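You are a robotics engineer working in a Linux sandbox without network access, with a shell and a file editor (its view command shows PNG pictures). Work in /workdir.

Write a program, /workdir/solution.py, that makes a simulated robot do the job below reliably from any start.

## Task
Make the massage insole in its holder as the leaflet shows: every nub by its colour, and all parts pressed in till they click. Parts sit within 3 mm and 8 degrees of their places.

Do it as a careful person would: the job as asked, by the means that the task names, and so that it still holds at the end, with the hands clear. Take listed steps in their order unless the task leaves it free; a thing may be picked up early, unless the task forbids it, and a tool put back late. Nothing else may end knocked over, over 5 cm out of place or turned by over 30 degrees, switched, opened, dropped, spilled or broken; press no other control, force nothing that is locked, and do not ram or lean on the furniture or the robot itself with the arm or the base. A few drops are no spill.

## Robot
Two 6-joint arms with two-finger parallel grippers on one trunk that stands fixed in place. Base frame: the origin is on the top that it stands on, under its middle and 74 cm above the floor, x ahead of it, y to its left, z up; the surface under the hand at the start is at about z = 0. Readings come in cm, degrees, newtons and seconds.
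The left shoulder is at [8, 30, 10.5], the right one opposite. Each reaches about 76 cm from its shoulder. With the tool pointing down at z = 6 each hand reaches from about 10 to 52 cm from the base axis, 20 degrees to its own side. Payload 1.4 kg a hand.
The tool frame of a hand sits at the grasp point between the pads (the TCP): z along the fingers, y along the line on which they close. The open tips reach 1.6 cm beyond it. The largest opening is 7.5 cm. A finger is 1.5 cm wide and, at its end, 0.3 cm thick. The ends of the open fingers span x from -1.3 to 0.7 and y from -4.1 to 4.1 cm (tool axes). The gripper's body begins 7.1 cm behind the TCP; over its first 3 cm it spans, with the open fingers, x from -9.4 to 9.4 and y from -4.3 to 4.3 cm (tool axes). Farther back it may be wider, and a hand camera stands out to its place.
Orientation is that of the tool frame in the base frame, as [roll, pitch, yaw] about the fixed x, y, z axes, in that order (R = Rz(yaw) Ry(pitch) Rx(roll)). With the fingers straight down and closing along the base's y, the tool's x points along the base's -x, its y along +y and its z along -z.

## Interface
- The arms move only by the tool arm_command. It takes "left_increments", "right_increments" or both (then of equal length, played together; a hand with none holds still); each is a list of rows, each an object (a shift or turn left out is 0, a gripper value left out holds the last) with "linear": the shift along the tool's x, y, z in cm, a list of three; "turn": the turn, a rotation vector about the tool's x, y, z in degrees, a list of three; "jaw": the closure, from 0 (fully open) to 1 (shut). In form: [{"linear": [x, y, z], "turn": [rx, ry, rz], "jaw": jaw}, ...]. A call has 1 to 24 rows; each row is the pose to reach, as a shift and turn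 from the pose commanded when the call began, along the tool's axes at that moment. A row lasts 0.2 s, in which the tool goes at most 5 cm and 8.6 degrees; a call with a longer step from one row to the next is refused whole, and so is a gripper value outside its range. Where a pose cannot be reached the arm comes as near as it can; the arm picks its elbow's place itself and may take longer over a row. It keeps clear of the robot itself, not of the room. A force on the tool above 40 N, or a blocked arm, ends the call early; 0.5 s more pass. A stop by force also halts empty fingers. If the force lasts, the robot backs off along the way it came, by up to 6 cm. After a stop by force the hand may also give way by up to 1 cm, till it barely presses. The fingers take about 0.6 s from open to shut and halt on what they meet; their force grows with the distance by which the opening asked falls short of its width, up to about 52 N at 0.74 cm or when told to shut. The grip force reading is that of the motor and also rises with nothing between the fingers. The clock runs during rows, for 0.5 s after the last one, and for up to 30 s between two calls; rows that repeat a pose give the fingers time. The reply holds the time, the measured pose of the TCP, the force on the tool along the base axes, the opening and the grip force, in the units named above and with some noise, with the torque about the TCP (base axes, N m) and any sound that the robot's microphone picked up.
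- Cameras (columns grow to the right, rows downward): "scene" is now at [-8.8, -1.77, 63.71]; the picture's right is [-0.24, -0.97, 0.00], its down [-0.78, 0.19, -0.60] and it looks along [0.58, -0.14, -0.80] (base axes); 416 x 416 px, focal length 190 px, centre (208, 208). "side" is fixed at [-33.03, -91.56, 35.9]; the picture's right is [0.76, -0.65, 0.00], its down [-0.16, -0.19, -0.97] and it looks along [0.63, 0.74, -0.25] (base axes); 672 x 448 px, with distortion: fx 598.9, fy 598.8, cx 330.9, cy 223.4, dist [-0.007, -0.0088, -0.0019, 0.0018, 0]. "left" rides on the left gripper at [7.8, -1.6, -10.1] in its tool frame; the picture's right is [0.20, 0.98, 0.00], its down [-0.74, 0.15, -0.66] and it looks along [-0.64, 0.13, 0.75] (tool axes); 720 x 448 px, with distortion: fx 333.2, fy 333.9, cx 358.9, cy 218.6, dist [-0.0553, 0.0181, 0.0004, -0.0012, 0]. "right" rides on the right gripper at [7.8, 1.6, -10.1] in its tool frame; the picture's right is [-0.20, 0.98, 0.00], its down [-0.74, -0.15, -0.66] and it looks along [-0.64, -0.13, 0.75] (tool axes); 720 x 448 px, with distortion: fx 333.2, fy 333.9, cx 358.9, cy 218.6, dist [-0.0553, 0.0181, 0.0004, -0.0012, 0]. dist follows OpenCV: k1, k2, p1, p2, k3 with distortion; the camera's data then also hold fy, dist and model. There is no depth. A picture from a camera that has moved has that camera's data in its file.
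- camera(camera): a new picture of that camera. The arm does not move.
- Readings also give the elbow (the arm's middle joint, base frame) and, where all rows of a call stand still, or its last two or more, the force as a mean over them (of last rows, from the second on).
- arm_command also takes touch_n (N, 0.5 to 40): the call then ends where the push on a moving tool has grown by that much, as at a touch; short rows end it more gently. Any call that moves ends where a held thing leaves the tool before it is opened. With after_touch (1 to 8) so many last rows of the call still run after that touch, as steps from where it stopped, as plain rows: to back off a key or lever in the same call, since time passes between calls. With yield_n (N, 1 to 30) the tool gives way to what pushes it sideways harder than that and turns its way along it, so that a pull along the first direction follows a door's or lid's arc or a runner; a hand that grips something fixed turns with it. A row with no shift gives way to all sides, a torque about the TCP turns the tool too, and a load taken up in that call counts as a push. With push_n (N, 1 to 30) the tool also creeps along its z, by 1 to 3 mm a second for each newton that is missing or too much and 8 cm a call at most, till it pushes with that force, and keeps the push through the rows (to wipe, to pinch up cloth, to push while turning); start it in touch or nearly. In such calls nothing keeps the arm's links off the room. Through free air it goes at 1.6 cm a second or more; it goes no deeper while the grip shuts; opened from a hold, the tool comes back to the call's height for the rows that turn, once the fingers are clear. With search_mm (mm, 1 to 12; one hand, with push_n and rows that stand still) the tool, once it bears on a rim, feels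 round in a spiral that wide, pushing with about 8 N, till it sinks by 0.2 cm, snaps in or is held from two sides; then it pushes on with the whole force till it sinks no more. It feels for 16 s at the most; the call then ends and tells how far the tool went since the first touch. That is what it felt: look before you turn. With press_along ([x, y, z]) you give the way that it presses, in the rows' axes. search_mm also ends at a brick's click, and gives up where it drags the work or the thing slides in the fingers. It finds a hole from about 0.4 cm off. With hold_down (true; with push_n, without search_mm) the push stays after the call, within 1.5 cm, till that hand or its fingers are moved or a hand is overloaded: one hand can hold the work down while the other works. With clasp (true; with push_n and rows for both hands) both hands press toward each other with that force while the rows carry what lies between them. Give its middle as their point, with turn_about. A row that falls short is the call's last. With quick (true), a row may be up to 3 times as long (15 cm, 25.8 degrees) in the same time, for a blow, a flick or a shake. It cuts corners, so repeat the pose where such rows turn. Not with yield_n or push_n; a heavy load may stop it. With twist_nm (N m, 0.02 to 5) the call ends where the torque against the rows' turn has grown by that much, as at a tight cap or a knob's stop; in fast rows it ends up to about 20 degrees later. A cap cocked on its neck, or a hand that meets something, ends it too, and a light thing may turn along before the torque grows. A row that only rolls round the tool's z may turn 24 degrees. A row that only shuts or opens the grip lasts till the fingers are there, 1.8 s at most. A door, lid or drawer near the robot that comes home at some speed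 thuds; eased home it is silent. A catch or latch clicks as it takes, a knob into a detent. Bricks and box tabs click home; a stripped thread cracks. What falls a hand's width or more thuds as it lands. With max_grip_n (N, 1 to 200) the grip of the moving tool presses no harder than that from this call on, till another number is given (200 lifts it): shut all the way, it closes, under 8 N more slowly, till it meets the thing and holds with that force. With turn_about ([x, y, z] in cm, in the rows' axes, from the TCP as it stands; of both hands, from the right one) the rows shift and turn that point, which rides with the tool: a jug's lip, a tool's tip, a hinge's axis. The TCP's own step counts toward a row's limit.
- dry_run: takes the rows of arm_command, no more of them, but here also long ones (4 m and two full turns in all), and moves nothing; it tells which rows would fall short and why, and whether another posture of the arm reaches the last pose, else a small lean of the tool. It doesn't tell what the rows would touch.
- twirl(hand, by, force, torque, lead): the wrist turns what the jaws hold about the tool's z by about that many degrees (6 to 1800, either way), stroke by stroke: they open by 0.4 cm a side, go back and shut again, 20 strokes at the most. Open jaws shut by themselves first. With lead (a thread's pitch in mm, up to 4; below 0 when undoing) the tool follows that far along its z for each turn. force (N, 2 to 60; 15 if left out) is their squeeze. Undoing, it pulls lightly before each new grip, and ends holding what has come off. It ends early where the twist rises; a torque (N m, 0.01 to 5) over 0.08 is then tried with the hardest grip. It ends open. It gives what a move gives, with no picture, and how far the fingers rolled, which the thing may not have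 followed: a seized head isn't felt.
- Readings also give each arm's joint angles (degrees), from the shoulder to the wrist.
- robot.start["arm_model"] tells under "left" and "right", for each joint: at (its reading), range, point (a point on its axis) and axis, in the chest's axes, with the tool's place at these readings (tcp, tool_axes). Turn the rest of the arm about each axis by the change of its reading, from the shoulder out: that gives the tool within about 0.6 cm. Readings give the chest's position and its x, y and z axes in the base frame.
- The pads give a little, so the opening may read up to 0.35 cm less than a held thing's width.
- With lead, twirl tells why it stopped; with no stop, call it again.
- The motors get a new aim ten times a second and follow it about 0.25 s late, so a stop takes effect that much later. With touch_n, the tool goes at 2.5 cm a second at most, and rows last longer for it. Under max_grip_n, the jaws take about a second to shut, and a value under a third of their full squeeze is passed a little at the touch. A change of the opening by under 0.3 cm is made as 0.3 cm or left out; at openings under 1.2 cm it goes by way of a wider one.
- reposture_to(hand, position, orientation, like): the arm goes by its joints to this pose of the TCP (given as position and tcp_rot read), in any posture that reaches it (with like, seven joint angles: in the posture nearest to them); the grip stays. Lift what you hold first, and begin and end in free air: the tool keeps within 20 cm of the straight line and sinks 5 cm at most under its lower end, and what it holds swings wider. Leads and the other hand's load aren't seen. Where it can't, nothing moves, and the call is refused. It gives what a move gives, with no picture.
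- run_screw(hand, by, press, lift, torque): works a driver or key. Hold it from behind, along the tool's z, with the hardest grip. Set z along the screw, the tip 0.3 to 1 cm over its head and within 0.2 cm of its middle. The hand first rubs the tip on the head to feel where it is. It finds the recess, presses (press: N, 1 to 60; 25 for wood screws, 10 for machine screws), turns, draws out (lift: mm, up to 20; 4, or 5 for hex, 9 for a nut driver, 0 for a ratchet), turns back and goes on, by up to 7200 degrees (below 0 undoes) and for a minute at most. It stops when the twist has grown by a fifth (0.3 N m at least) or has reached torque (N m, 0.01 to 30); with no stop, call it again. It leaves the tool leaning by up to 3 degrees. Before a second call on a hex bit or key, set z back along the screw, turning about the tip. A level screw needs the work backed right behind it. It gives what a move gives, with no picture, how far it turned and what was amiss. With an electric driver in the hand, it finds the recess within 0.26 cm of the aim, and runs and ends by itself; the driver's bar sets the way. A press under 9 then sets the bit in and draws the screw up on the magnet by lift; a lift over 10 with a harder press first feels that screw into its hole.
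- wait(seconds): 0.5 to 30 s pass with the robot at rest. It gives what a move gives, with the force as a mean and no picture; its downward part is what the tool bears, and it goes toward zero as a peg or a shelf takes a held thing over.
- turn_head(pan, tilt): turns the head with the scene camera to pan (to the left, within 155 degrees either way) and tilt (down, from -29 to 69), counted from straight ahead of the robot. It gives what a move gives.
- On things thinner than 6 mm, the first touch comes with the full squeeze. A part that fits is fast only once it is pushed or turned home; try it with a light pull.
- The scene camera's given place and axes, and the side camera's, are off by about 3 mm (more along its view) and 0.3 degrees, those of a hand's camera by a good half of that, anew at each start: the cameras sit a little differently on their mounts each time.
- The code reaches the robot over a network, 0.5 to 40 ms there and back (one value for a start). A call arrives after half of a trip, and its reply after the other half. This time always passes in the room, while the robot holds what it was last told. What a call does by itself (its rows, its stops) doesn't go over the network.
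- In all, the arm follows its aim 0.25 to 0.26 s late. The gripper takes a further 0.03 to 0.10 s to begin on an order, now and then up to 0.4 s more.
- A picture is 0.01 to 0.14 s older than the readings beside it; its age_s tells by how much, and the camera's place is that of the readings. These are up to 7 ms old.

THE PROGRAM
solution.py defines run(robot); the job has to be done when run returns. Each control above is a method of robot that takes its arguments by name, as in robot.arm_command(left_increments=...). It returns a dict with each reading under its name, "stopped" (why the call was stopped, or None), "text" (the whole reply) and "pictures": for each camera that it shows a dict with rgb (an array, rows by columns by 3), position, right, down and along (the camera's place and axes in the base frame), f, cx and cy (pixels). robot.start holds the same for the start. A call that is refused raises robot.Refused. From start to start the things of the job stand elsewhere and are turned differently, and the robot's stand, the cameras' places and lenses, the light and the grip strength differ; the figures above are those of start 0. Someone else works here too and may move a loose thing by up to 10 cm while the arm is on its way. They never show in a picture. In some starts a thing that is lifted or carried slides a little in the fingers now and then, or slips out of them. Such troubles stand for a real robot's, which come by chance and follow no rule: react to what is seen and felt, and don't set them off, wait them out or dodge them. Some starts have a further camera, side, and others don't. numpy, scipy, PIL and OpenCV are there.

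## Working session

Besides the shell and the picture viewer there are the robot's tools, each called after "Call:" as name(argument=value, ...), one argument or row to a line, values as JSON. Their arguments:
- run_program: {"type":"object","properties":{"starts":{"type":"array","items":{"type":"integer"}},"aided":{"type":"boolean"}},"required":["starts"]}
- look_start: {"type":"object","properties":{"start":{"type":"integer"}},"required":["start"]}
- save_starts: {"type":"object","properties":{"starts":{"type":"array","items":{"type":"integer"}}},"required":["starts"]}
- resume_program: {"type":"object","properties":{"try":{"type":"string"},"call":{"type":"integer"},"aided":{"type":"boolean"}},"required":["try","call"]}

Start 0 reads:
time: 0.0
left_position: [39.75, 29.51, 11.34]
left_tcp_rot: [-179.5, -0.7, -179.9]
left_contact_force: [0.0, -0.8, -0.2]
left_moment: [-0.03, -0.03, 0.0]
left_finger_gap: 7.5
left_finger_force: 0.0
left_joint angles: [0.5, 25.2, 0.0, 76.4, 79.1, 89.5, 0.6]
left_elbow: [19.31, 29.89, 34.39]
right_position: [18.79, -62.95, 11.72]
right_tcp_rot: [-179.2, -0.6, 179.7]
right_contact_force: [-0.2, 0.4, 0.4]
right_moment: [0.01, 0.02, 0.0]
right_finger_gap: 7.5
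right_finger_force: 0.1
right_joint angles: [-62.1, 21.8, 0.0, 80.5, 77.3, 90.9, -61.8]
right_elbow: [11.5, -40.41, 35.0]
chest position: [-0.0, 0.01, 10.5]
chest axes: [[1.0, 0.0, 0.0], [0.0, 1.0, 0.0], [0.0, 0.0, 1.0]]
head pan, tilt: [-13.8, 53.0]
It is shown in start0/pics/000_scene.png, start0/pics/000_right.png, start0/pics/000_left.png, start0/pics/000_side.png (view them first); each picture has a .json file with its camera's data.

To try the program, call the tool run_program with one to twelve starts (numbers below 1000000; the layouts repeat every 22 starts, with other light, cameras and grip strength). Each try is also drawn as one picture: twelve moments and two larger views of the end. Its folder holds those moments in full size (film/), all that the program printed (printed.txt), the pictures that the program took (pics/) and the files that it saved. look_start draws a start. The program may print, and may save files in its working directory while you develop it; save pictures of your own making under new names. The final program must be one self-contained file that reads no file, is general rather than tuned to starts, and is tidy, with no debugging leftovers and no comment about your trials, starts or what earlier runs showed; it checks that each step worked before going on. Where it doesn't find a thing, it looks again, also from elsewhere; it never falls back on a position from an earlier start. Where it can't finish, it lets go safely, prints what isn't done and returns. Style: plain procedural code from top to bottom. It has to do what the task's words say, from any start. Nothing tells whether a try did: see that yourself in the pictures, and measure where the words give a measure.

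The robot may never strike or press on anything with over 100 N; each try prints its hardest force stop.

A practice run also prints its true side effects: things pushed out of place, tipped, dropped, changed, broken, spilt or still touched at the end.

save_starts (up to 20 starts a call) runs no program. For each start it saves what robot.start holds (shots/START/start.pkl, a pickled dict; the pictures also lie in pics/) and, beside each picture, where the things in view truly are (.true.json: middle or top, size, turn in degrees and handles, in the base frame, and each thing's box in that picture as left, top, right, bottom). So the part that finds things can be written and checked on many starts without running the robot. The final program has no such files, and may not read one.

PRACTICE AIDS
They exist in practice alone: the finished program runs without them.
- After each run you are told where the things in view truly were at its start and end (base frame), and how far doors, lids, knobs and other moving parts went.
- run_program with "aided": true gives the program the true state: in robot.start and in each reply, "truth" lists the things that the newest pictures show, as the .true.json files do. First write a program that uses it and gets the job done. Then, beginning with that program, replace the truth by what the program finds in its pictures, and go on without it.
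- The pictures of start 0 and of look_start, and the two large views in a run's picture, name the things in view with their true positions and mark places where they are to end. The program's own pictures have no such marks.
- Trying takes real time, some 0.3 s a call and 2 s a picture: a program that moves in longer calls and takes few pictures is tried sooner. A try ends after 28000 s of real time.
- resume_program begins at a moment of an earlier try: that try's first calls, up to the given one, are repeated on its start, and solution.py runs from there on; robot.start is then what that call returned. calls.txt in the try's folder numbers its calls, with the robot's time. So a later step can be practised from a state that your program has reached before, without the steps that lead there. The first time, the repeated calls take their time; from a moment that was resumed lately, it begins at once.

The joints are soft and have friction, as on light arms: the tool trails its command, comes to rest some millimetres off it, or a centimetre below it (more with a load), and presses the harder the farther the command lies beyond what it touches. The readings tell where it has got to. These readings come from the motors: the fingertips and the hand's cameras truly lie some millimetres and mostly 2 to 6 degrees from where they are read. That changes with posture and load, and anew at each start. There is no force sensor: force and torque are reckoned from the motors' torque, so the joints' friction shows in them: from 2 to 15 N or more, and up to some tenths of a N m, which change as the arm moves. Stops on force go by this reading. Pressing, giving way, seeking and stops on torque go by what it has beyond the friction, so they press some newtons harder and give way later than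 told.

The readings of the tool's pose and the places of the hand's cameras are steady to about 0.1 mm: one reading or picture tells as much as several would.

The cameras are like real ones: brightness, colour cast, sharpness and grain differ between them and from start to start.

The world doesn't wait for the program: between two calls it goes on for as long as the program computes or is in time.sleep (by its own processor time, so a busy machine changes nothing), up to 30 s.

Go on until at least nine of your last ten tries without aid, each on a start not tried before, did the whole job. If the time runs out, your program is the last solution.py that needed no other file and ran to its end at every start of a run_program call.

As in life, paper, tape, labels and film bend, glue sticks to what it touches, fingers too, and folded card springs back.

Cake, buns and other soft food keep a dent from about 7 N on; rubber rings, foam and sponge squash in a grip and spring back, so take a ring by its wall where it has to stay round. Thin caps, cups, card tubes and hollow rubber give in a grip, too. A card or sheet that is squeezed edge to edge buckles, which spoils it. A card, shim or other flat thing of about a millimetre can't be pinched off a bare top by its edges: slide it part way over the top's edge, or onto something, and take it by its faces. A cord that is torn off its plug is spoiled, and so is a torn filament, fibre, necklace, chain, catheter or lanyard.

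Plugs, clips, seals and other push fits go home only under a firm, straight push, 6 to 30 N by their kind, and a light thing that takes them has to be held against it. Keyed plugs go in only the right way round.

```bash
cd /workdir; ls -laR . | head -60; cat start0/pics/*.json | head -150
```

```text
.:
total 16
drwxr-xr-x  4 agent agent 4096 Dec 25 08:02 .
drwxr-xr-x 22 root  root  4096 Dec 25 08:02 ..
drwxr-xr-x  2 agent agent 4096 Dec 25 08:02 pics
drwxr-xr-x  3 agent agent 4096 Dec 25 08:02 start0

./pics:
total 8
drwxr-xr-x 2 agent agent 4096 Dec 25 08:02 .
drwxr-xr-x 4 agent agent 4096 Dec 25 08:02 ..

./start0:
total 12
drwxr-xr-x 3 agent agent 4096 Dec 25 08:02 .
drwxr-xr-x 4 agent agent 4096 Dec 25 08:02 ..
drwxr-xr-x 2 agent agent 4096 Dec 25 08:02 pics

./start0/pics:
total 1540
drwxr-xr-x 2 agent agent   4096 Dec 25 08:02 .
drwxr-xr-x 3 agent agent   4096 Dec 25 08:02 ..
-rw-r--r-- 1 agent agent    273 Jan  1  1970 000_left.json
-rw-r--r-- 1 agent agent 435976 Jan  1  1970 000_left.png
-rw-r--r-- 1 agent agent    276 Jan  1  1970 000_right.json
-rw-r--r-- 1 agent agent 339610 Jan  1  1970 000_right.png
-rw-r--r-- 1 agent agent    195 Jan  1  1970 000_scene.json
-rw-r--r-- 1 agent agent 283631 Jan  1  1970 000_scene.png
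-rw-r--r-- 1 agent agent    275 Jan  1  1970 000_side.json
-rw-r--r-- 1 agent agent 484725 Jan  1  1970 000_side.png
{"position": [32.15, 27.93, 21.61], "right": [-0.2055, 0.9786, -0.0052], "down": [0.7456, 0.16, 0.6468], "along": [0.6338, 0.1291, -0.7627], "f": 333.2, "cx": 358.9, "cy": 218.6, "fy": 333.9, "dist": [-0.0553, 0.0181, 0.0004, -0.0012, 0], "model": "radial", "age_s": 0.045}{"position": [11.06, -61.18, 21.72], "right": [0.2069, 0.9782, -0.0143], "down": [0.7434, -0.1477, 0.6523], "along": [0.636, -0.1456, -0.7578], "f": 333.2, "cx": 358.9, "cy": 218.6, "fy": 333.9, "dist": [-0.0553, 0.0181, 0.0004, -0.0012, 0], "model": "radial", "age_s": 0.055}{"position": [-8.8, -1.77, 63.71], "right": [-0.2386, -0.9711, 0.0], "down": [-0.7758, 0.1906, -0.6015], "along": [0.5841, -0.1435, -0.7989], "f": 189.6, "cx": 208.0, "cy": 208.0, "age_s": 0.044}{"position": [-33.03, -91.56, 35.9], "right": [0.7597, -0.6503, 0.0], "down": [-0.1609, -0.1879, -0.9689], "along": [0.6301, 0.7361, -0.2474], "f": 598.9, "cx": 330.9, "cy": 223.4, "fy": 598.8, "dist": [-0.007, -0.0088, -0.0019, 0.0018, 0], "model": "radial", "age_s": 0.072}
```

View /workdir/start0/pics/000_scene.png

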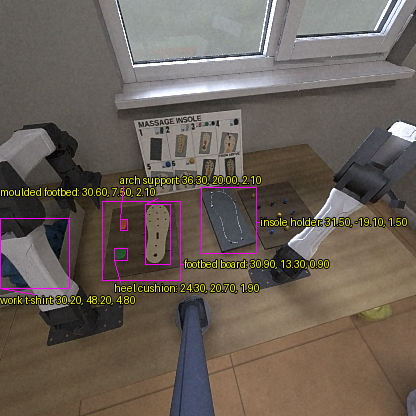

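View /workdir/start0/pics/000_right.png

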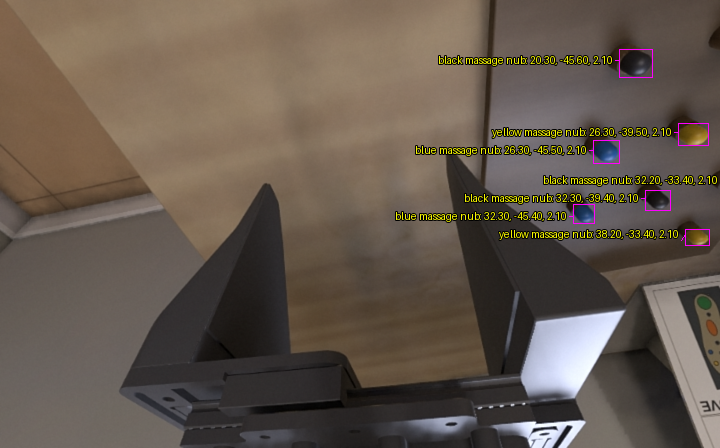

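View /workdir/start0/pics/000_left.png

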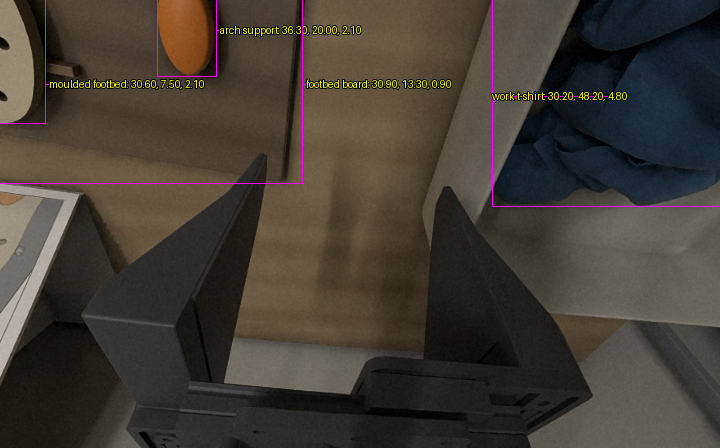

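View /workdir/start0/pics/000_side.png

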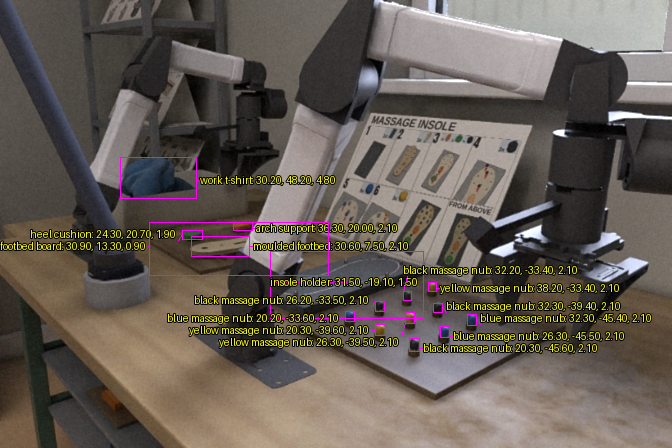

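Call:
save_starts(
  starts=[0,1,2,3,4,5,6,7,8,9,10,11,12,13,14,15,16,17,18,19],
)

```text
shots/0: start.pkl, pics/000_scene.true.json, pics/000_right.true.json, pics/000_left.true.json, pics/000_side.true.json
shots/1: start.pkl, pics/000_scene.true.json, pics/000_right.true.json, pics/000_left.true.json, pics/000_side.true.json
shots/2: start.pkl, pics/000_scene.true.json, pics/000_right.true.json, pics/000_left.true.json, pics/000_side.true.json
shots/3: start.pkl, pics/000_scene.true.json, pics/000_right.true.json, pics/000_left.true.json, pics/000_side.true.json
shots/4: start.pkl, pics/000_scene.true.json, pics/000_right.true.json, pics/000_left.true.json, pics/000_side.true.json
shots/5: start.pkl, pics/000_scene.true.json, pics/000_right.true.json, pics/000_left.true.json, pics/000_side.true.json
shots/6: start.pkl, pics/000_scene.true.json, pics/000_right.true.json, pics/000_left.true.json, pics/000_side.true.json
shots/7: start.pkl, pics/000_scene.true.json, pics/000_right.true.json, pics/000_left.true.json, pics/000_side.true.json
shots/8: start.pkl, pics/000_scene.true.json, pics/000_right.true.json, pics/000_left.true.json, pics/000_side.true.json
shots/9: start.pkl, pics/000_scene.true.json, pics/000_right.true.json, pics/000_left.true.json, pics/000_side.true.json
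shots/10: start.pkl, pics/000_scene.true.json, pics/000_right.true.json, pics/000_left.true.json, pics/000_side.true.json
shots/11: start.pkl, pics/000_scene.true.json, pics/000_right.true.json, pics/000_left.true.json, pics/000_side.true.json
shots/12: start.pkl, pics/000_scene.true.json, pics/000_right.true.json, pics/000_left.true.json, pics/000_side.true.json
shots/13: start.pkl, pics/000_scene.true.json, pics/000_right.true.json, pics/000_left.true.json, pics/000_side.true.json
shots/14: start.pkl, pics/000_scene.true.json, pics/000_right.true.json, pics/000_left.true.json, pics/000_side.true.json
shots/15: start.pkl, pics/000_scene.true.json, pics/000_right.true.json, pics/000_left.true.json, pics/000_side.true.json
shots/16: start.pkl, pics/000_scene.true.json, pics/000_right.true.json, pics/000_left.true.json, pics/000_side.true.json
shots/17: start.pkl, pics/000_scene.true.json, pics/000_right.true.json, pics/000_left.true.json, pics/000_side.true.json
shots/18: start.pkl, pics/000_scene.true.json, pics/000_right.true.json, pics/000_left.true.json, pics/000_side.true.json
shots/19: start.pkl, pics/000_scene.true.json, pics/000_right.true.json, pics/000_left.true.json, pics/000_side.true.json
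```

```bash
cd /workdir; ls -R shots | head -40; nproc; free -g; python3 -c "
import cv2,numpy,scipy,sys;print(cv2.__version__,numpy.__version__,scipy.__version__,sys.version)"; pip list 2>/dev/null
```

```text
shots:
0
1
10
11
12
13
14
15
16
17
18
19
2
3
4
5
6
7
8
9

shots/0:
pics
start.pkl

shots/0/pics:
000_left.json
000_left.png
000_left.true.json
000_right.json
000_right.png
000_right.true.json
000_scene.json
000_scene.png
000_scene.true.json
000_side.json
000_side.png
000_side.true.json

2
               total        used        free      shared  buff/cache   available
Mem:               3           0           3           0           0           3
Swap:              0           0           0
4.12.0 2.3.5 1.16.1 3.13.15 (main, Aug  5 2026, 12:25:43) [GCC 15.3.0]
```

```bash
cd /workdir; python3 -c "
import pickle,json
s=pickle.load(open('shots/0/start.pkl','rb'))
for k,v in s.items():
    if k=='pictures':
        for c,p in v.items(): print(c,{a:(b.shape if a=='rgb' else b) for a,b in p.items()})
    else: print(k,repr(v))
"; cat shots/0/pics/000_scene.true.json; echo; cat shots/0/pics/000_side.true.json
```

```text
stopped None
text 'time: 0.0\nleft_position: [39.75, 29.51, 11.34]\nleft_tcp_rot: [-179.5, -0.7, -179.9]\nleft_contact_force: [0.0, -0.8, -0.2]\nleft_moment: [-0.03, -0.03, 0.0]\nleft_finger_gap: 7.5\nleft_finger_force: 0.0\nleft_joint angles: [0.5, 25.2, 0.0, 76.4, 79.1, 89.5, 0.6]\nleft_elbow: [19.31, 29.89, 34.39]\nright_position: [18.79, -62.95, 11.72]\nright_tcp_rot: [-179.2, -0.6, 179.7]\nright_contact_force: [-0.2, 0.4, 0.4]\nright_moment: [0.01, 0.02, 0.0]\nright_finger_gap: 7.5\nright_finger_force: 0.1\nright_joint angles: [-62.1, 21.8, 0.0, 80.5, 77.3, 90.9, -61.8]\nright_elbow: [11.5, -40.41, 35.0]\nchest position: [-0.0, 0.01, 10.5]\nchest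 axes: [[1.0, 0.0, 0.0], [0.0, 1.0, 0.0], [0.0, 0.0, 1.0]]\nhead pan, tilt: [-13.8, 53.0]'
time 0.0
left_position [39.75, 29.51, 11.34]
left_tcp_rot [-179.5, -0.7, -179.9]
left_contact_force [0.0, -0.8, -0.2]
left_moment [-0.03, -0.03, 0.0]
left_finger_gap 7.5
left_finger_force 0.0
left_joint angles [0.5, 25.2, 0.0, 76.4, 79.1, 89.5, 0.6]
left_elbow [19.31, 29.89, 34.39]
right_position [18.79, -62.95, 11.72]
right_tcp_rot [-179.2, -0.6, 179.7]
right_contact_force [-0.2, 0.4, 0.4]
right_moment [0.01, 0.02, 0.0]
right_finger_gap 7.5
right_finger_force 0.1
right_joint angles [-62.1, 21.8, 0.0, 80.5, 77.3, 90.9, -61.8]
right_elbow [11.5, -40.41, 35.0]
chest position [-0.0, 0.01, 10.5]
chest axes [[1.0, 0.0, 0.0], [0.0, 1.0, 0.0], [0.0, 0.0, 1.0]]
head pan, tilt [-13.8, 53.0]
scene {'position': array([-8.8 , -1.77, 63.71]), 'right': array([-0.2386, -0.9711,  0.    ]), 'down': array([-0.7758,  0.1906, -0.6015]), 'along': array([ 0.5841, -0.1435, -0.7989]), 'f': 189.6, 'cx': 208.0, 'cy': 208.0, 'age_s': 0.044, 'rgb': (416, 416, 3)}
right {'position': array([ 11.06, -61.18,  21.72]), 'right': array([ 0.2069,  0.9782, -0.0143]), 'down': array([ 0.7434, -0.1477,  0.6523]), 'along': array([ 0.636 , -0.1456, -0.7578]), 'f': 333.2, 'cx': 358.9, 'cy': 218.6, 'fy': 333.9, 'dist': array([-0.0553,  0.0181,  0.0004, -0.0012,  0.    ]), 'model': 'radial', 'age_s': 0.055, 'rgb': (448, 720, 3)}
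left {'position': array([32.15, 27.93, 21.61]), 'right': array([-0.2055,  0.9786, -0.0052]), 'down': array([0.7456, 0.16  , 0.6468]), 'along': array([ 0.6338,  0.1291, -0.7627]), 'f': 333.2, 'cx': 358.9, 'cy': 218.6, 'fy': 333.9, 'dist': array([-0.0553,  0.0181,  0.0004, -0.0012,  0.    ]), 'model': 'radial', 'age_s': 0.045, 'rgb': (448, 720, 3)}
side {'position': array([-33.03, -91.56,  35.9 ]), 'right': array([ 0.7597, -0.6503,  0.    ]), 'down': array([-0.1609, -0.1879, -0.9689]), 'along': array([ 0.6301,  0.7361, -0.2474]), 'f': 598.9, 'cx': 330.9, 'cy': 223.4, 'fy': 598.8, 'dist': array([-0.007 , -0.0088, -0.0019,  0.0018,  0.    ]), 'model': 'radial', 'age_s': 0.072, 'rgb': (448, 672, 3)}
arm_model {'left': {'at': [0.5, 25.23, 0.0, 76.43, 79.08, 89.49, 0.57], 'range': [[-148.0, 173.0], [-88.0, 118.0], [0.0, 0.0], [2.0, 175.0], [-88.0, 88.0], [2.0, 178.0], [-118.0, 118.0]], 'point': [[6.0, 30.0, -4.09], [8.0, 29.98, 0.0], [8.0, 29.98, 0.0], [19.25, 29.88, 23.89], [44.46, 29.66, 24.81], [48.31, 29.63, 17.36], [44.32, 29.63, 13.88]], 'axis': [[0.0, 0.0, -1.0], [0.0088, 1.0, 0.0], [0.0, 0.0, 0.0], [0.0088, 1.0, 0.0], [0.0088, 1.0, 0.0], [0.9999, -0.0088, -0.0128], [0.0129, 0.0088, 0.9999]], 'slides': [False, False, False, False, False, False, False], 'tcp': [39.75, 29.51, 0.84], 'tool_axes': [[-0.9999, -0.0012, 0.0129], [-0.0013, 1.0, -0.0087], [-0.0129, -0.0088, -0.9999]]}, 'right': {'at': [-62.08, 21.78, 0.0, 80.49, 77.3, 90.88, -61.77], 'range': [[-148.0, 173.0], [-88.0, 118.0], [0.0, 0.0], [2.0, 175.0], [-88.0, 88.0], [2.0, 178.0], [-118.0, 118.0]], 'point': [[6.0, -30.0, -4.09], [6.94, -31.77, 0.0], [6.94, -31.77, 0.0], [11.52, -40.42, 24.52], [23.33, -62.7, 25.18], [25.2, -66.24, 17.81], [23.32, -62.8, 14.25]], 'axis': [[0.0, 0.0, 1.0], [0.8836, 0.4682, 0.0], [0.0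, 0.0, 0.0], [0.8836, 0.4682, 0.0], [0.8836, 0.4682, 0.0], [-0.4682, 0.8836, -0.0077], [-0.0099, -0.0139, -0.9999]], 'slides': [False, False, False, False, False, False, False], 'tcp': [18.79, -62.96, 1.19], 'tool_axes': [[-0.9999, 0.0057, 0.0098], [0.0056, 0.9999, -0.014], [-0.0099, -0.0139, -0.9999]]}}
{"time_s": 0.0, "things": [{"name": "insole holder", "centre": [31.5, -19.1, 1.5], "size": [13.0, 28.4, 2.9], "yaw": -87.0, "tilt": 0, "foot_top_z": [0.0, 2.9], "box": [201, 187, 256, 253]}, {"name": "moulded footbed", "centre": [30.6, 7.5, 2.1], "size": [9.2, 25.3, 0.8], "yaw": -93.0, "tilt": 0, "foot_top_z": [1.7, 2.5], "box": [145, 204, 170, 264]}, {"name": "heel cushion", "centre": [24.3, 20.7, 1.9], "size": [4.0, 4.0, 1.6], "yaw": -93.0, "tilt": 0, "foot_top_z": [1.1, 2.8], "box": [114, 248, 127, 260]}, {"name": "arch support", "centre": [36.3, 20.0, 2.1], "size": [2.6, 4.7, 1.9], "yaw": -93.0, "tilt": 0, "foot_top_z": [1.1, 3.0], "box": [120, 219, 127, 230]}, {"name": "black massage nub", "centre": [26.2, -33.5, 2.1], "size": [1.2, 1.2, 1.9], "yaw": -89.0, "tilt": 0, "foot_top_z": [1.1, 3.0]}, {"name": "yellow massage nub", "centre": [38.2, -33.4, 2.1], "size": [1.2, 1.2, 1.9], "yaw": -89.0, "tilt": 0, "foot_top_z": [1.1, 3.0]}, {"name": "blue massage nub", "centre": [20.2, -33.6, 2.1], "size": [1.2, 1.2, 1.9], "yaw": -89.0, "tilt": 0, "foot_top_z": [1.1, 3.0]}, {"name": "black massage nub", "centre": [32.3, -39.4, 2.1], "size": [1.2, 1.2, 1.9], "yaw": -89.0, "tilt": 0, "foot_top_z": [1.1, 3.0]}, {"name": "yellow massage nub", "centre": [26.3, -39.5, 2.1], "size": [1.2, 1.2, 1.9], "yaw": -89.0, "tilt": 0, "foot_top_z": [1.1, 3.0]}, {"name": "yellow massage nub", "centre": [20.3, -39.6, 2.1], "size": [1.2, 1.2, 1.9], "yaw": -89.0, "tilt": 0, "foot_top_z": [1.1, 3.0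]}, {"name": "blue massage nub", "centre": [32.3, -45.4, 2.1], "size": [1.2, 1.2, 1.9], "yaw": -89.0, "tilt": 0, "foot_top_z": [1.1, 3.0]}, {"name": "blue massage nub", "centre": [26.3, -45.5, 2.1], "size": [1.2, 1.2, 1.9], "yaw": -89.0, "tilt": 0, "foot_top_z": [1.1, 3.0]}, {"name": "black massage nub", "centre": [20.3, -45.6, 2.1], "size": [1.2, 1.2, 1.9], "yaw": -89.0, "tilt": 0, "foot_top_z": [1.1, 3.0]}, {"name": "black massage nub", "centre": [32.2, -33.4, 2.1], "size": [1.2, 1.2, 1.9], "yaw": -89.0, "tilt": 0, "foot_top_z": [1.1, 3.0]}, {"name": "footbed board", "centre": [30.9, 13.3, 0.9], "size": [25.0, 29.0, 1.8], "yaw": -93.0, "tilt": 0, "foot_top_z": [0.0, 1.8], "box": [102, 201, 180, 280]}, {"name": "work t-shirt", "centre": [30.2, 48.2, 4.8], "corners": [[23.1, 39.2, 0.7], [45.0, 41.7, 1.1], [40.3, 56.7, 0.6], [22.7, 54.5, 6.5]], "top_z": 14.8, "own_corners": [[31.1, 38.8, 0.8], [28.3, 49.2, 0.6], [43.1, 40.1, 1.6], [24.3, 41.3, 0.5]], "lies_open": 0.12, "neck": [33.5, 59.2, 0.8], "box": [0, 218, 69, 288]}]}
{"time_s": 0.0, "things": [{"name": "insole holder", "centre": [31.5, -19.1, 1.5], "size": [13.0, 28.4, 2.9], "yaw": -87.0, "tilt": 0, "foot_top_z": [0.0, 2.9], "box": [270, 251, 423, 318]}, {"name": "moulded footbed", "centre": [30.6, 7.5, 2.1], "size": [9.2, 25.3, 0.8], "yaw": -93.0, "tilt": 0, "foot_top_z": [1.7, 2.5], "box": [191, 236, 249, 256]}, {"name": "heel cushion", "centre": [24.3, 20.7, 1.9], "size": [4.0, 4.0, 1.6], "yaw": -93.0, "tilt": 0, "foot_top_z": [1.1, 2.8], "box": [182, 230, 202, 239]}, {"name": "arch support", "centre": [36.3, 20.0, 2.1], "size": [2.6, 4.7, 1.9], "yaw": -93.0, "tilt": 0, "foot_top_z": [1.1, 3.0], "box": [233, 222, 252, 230]}, {"name": "black massage nub", "centre": [26.2, -33.5, 2.1], "size": [1.2, 1.2, 1.9], "yaw":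 -89.0, "tilt": 0, "foot_top_z": [1.1, 3.0], "box": [375, 301, 384, 311]}, {"name": "yellow massage nub", "centre": [38.2, -33.4, 2.1], "size": [1.2, 1.2, 1.9], "yaw": -89.0, "tilt": 0, "foot_top_z": [1.1, 3.0], "box": [428, 282, 436, 291]}, {"name": "blue massage nub", "centre": [20.2, -33.6, 2.1], "size": [1.2, 1.2, 1.9], "yaw": -89.0, "tilt": 0, "foot_top_z": [1.1, 3.0], "box": [345, 311, 354, 321]}, {"name": "black massage nub", "centre": [32.3, -39.4, 2.1], "size": [1.2, 1.2, 1.9], "yaw": -89.0, "tilt": 0, "foot_top_z": [1.1, 3.0], "box": [433, 303, 442, 312]}, {"name": "yellow massage nub", "centre": [26.3, -39.5, 2.1], "size": [1.2, 1.2, 1.9], "yaw": -89.0, "tilt": 0, "foot_top_z": [1.1, 3.0], "box": [405, 312, 414, 323]}, {"name": "yellow massage nub", "centre": [20.3, -39.6, 2.1], "size": [1.2, 1.2, 1.9], "yaw": -89.0, "tilt": 0, "foot_top_z": [1.1, 3.0], "box": [375, 324, 385, 335]}, {"name": "blue massage nub", "centre": [32.3, -45.4, 2.1], "size": [1.2, 1.2, 1.9], "yaw": -89.0, "tilt": 0, "foot_top_z": [1.1, 3.0], "box": [467, 314, 476, 325]}, {"name": "blue massage nub", "centre": [26.3, -45.5, 2.1], "size": [1.2, 1.2, 1.9], "yaw": -89.0, "tilt": 0, "foot_top_z": [1.1, 3.0], "box": [440, 326, 449, 337]}, {"name": "black massage nub", "centre": [20.3, -45.6, 2.1], "size": [1.2, 1.2, 1.9], "yaw": -89.0, "tilt": 0, "foot_top_z": [1.1, 3.0], "box": [409, 338, 419, 351]}, {"name": "black massage nub", "centre": [32.2, -33.4, 2.1], "size": [1.2, 1.2, 1.9], "yaw": -89.0, "tilt": 0, "foot_top_z": [1.1, 3.0], "box": [403, 291, 411, 300]}, {"name": "footbed board", "centre": [30.9, 13.3, 0.9], "size": [25.0, 29.0, 1.8], "yaw": -93.0, "tilt": 0, "foot_top_z": [0.0, 1.8], "box": [149, 222, 328, 275]}, {"name": "work t-shirt", "centre": [30.2, 48.2, 4.8], "corners": [[23.1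, 39.2, 0.7], [45.0, 41.7, 1.1], [40.3, 56.7, 0.6], [22.7, 54.5, 6.5]], "top_z": 14.8, "own_corners": [[31.1, 38.8, 0.8], [28.3, 49.2, 0.6], [43.1, 40.1, 1.6], [24.3, 41.3, 0.5]], "lies_open": 0.12, "neck": [33.5, 59.2, 0.8], "box": [120, 157, 196, 198]}]}
```

```bash
cd /workdir; mkdir -p tmp; python3 -c "
import cv2,numpy as np
ims=[cv2.imread(f'shots/{i}/pics/000_scene.png') for i in range(20)]
print([i.shape for i in ims])
for k in range(2):
    a=[cv2.resize(i,(416,416)) for i in ims[k*10:k*10+10]]+[np.zeros((416,416,3),np.uint8)]*2
    cv2.imwrite(f'tmp/m{k}.png',np.vstack([np.hstack(a[r*4:r*4+4]) for r in range(3)]))
s=cv2.imread('shots/0/pics/000_side.png')
cv2.imwrite('tmp/side0.png',cv2.resize(s[100:320,320:560],None,fx=5,fy=5,interpolation=cv2.INTER_CUBIC))
"
```

```text
[(416, 416, 3), (416, 416, 3), (416, 416, 3), (416, 416, 3), (416, 416, 3), (416, 416, 3), (416, 416, 3), (416, 416, 3), (416, 416, 3), (416, 416, 3), (416, 416, 3), (416, 416, 3), (416, 416, 3), (416, 416, 3), (416, 416, 3), (416, 416, 3), (416, 416, 3), (416, 416, 3), (416, 416, 3), (416, 416, 3)]
```

View /workdir/tmp/m0.png

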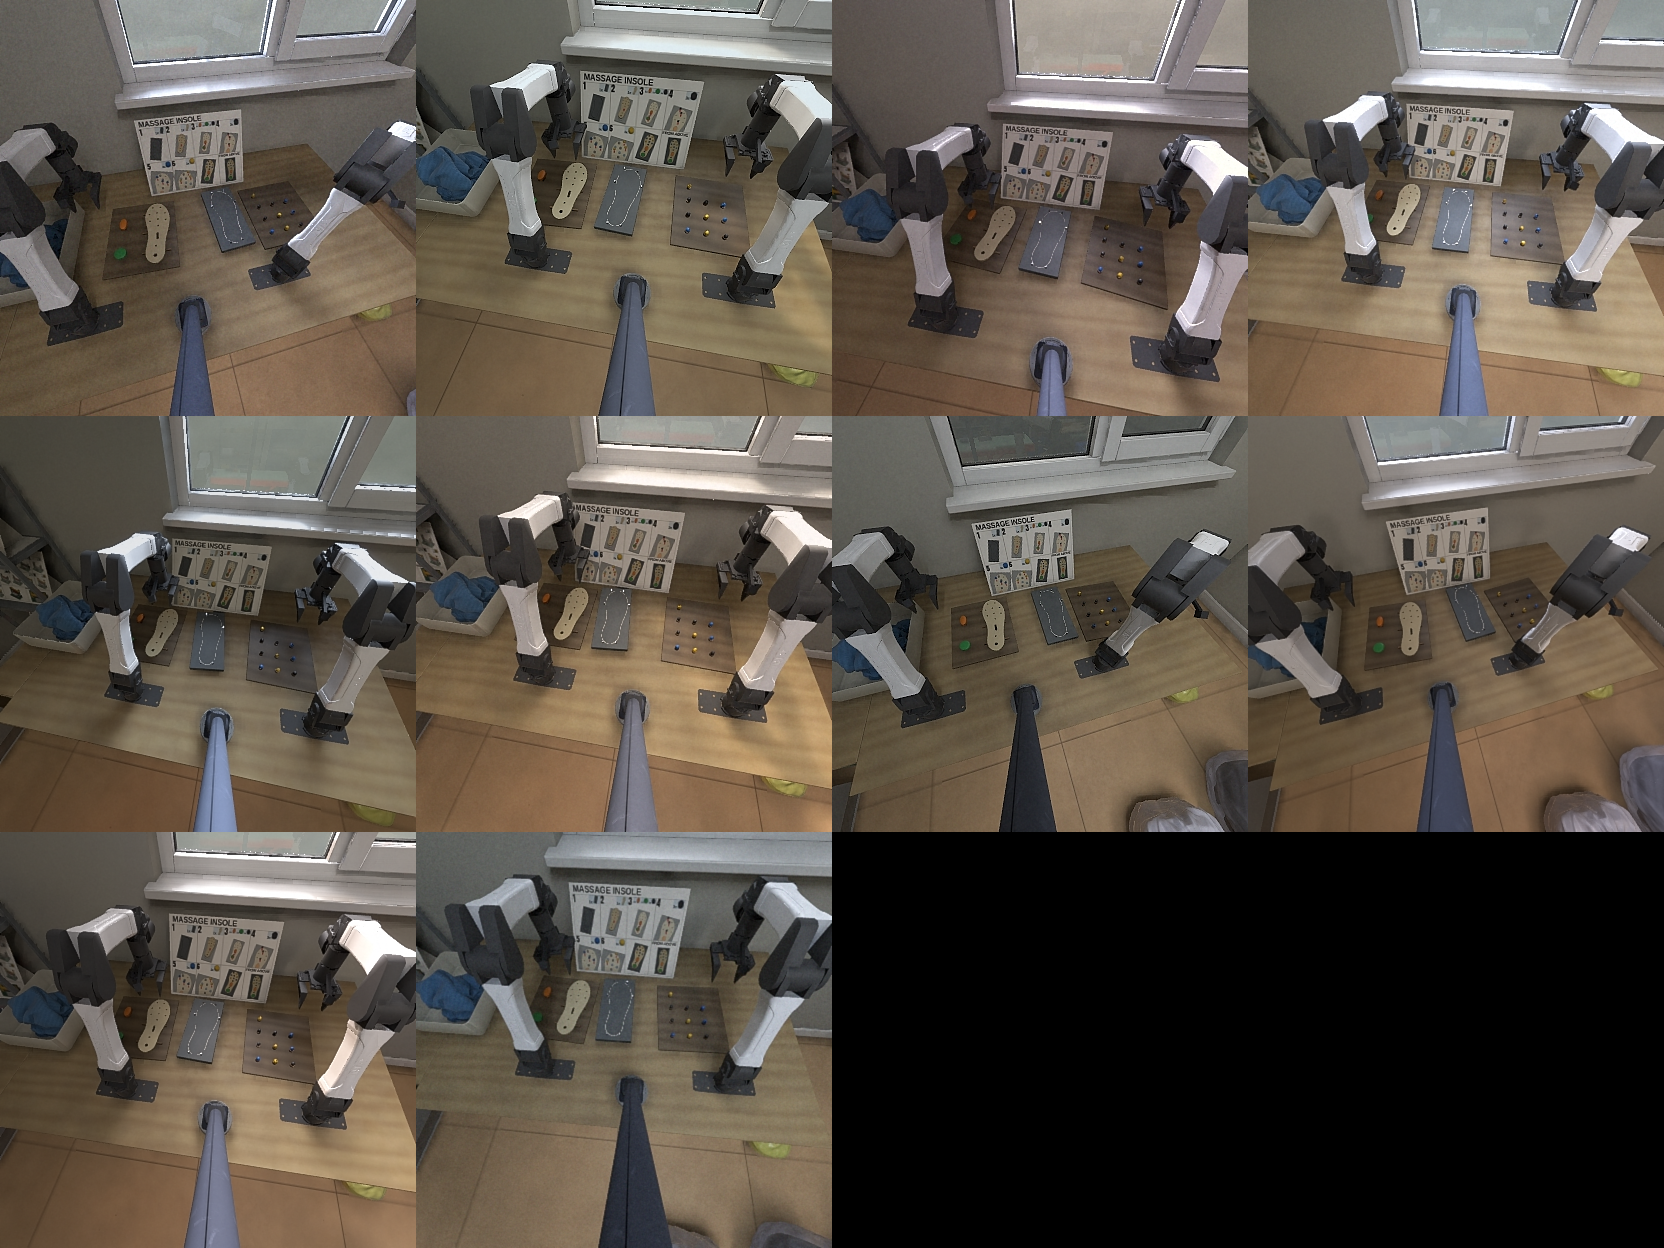

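View /workdir/tmp/side0.png

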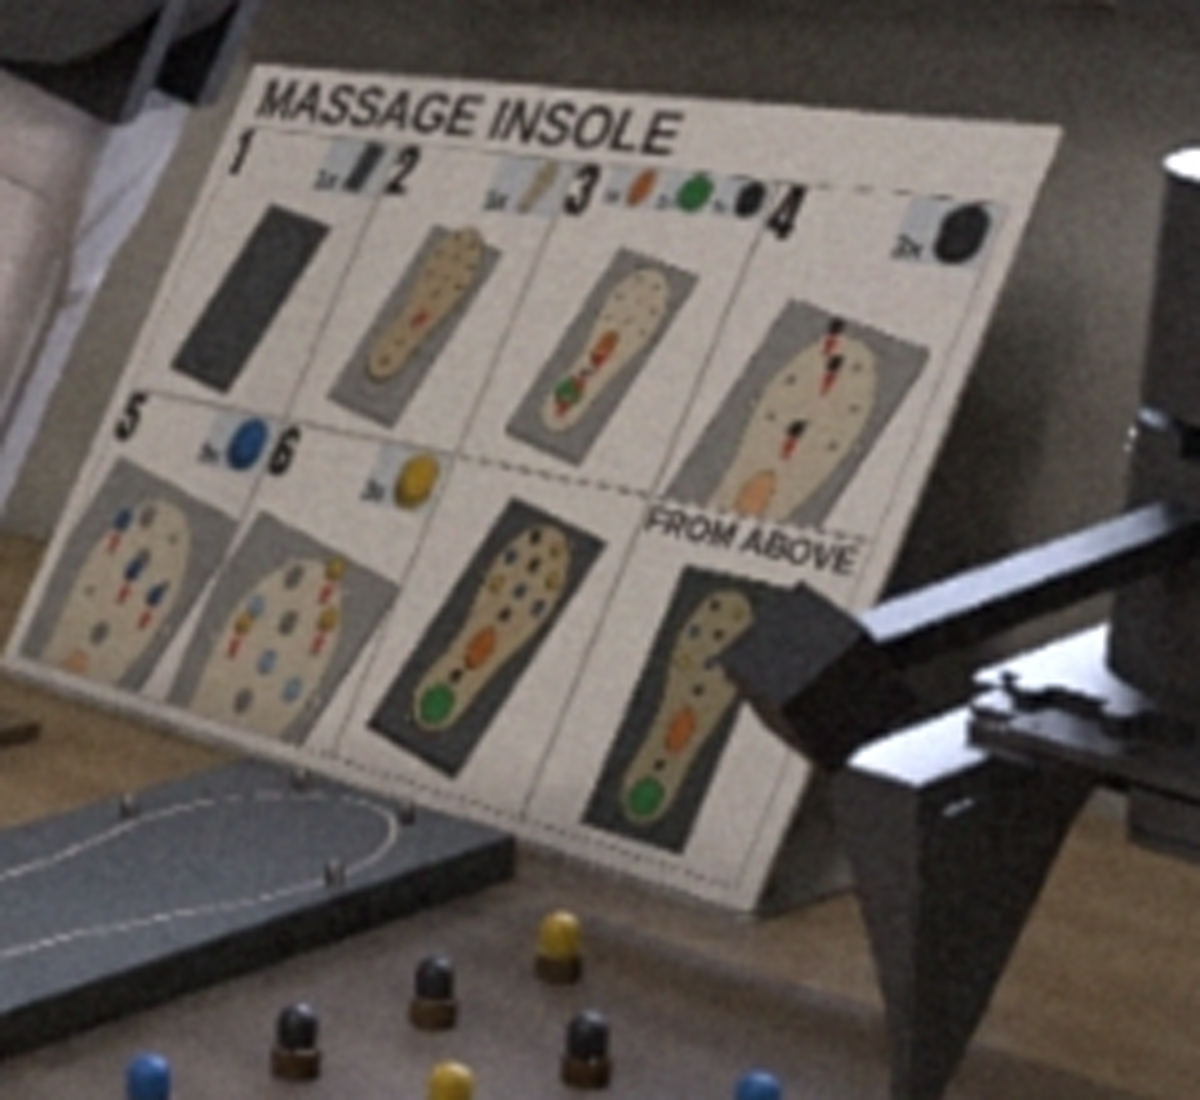

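Call:
save_starts(
  starts=[20,21,22,23,24,25],
)

```text
shots/20: start.pkl, pics/000_scene.true.json, pics/000_right.true.json, pics/000_left.true.json, pics/000_side.true.json
shots/21: start.pkl, pics/000_scene.true.json, pics/000_right.true.json, pics/000_left.true.json, pics/000_side.true.json
shots/22: start.pkl, pics/000_scene.true.json, pics/000_right.true.json, pics/000_left.true.json, pics/000_side.true.json
shots/23: start.pkl, pics/000_scene.true.json, pics/000_right.true.json, pics/000_left.true.json, pics/000_side.true.json
shots/24: start.pkl, pics/000_scene.true.json, pics/000_right.true.json, pics/000_left.true.json, pics/000_side.true.json
shots/25: start.pkl, pics/000_scene.true.json, pics/000_right.true.json, pics/000_left.true.json, pics/000_side.true.json
```

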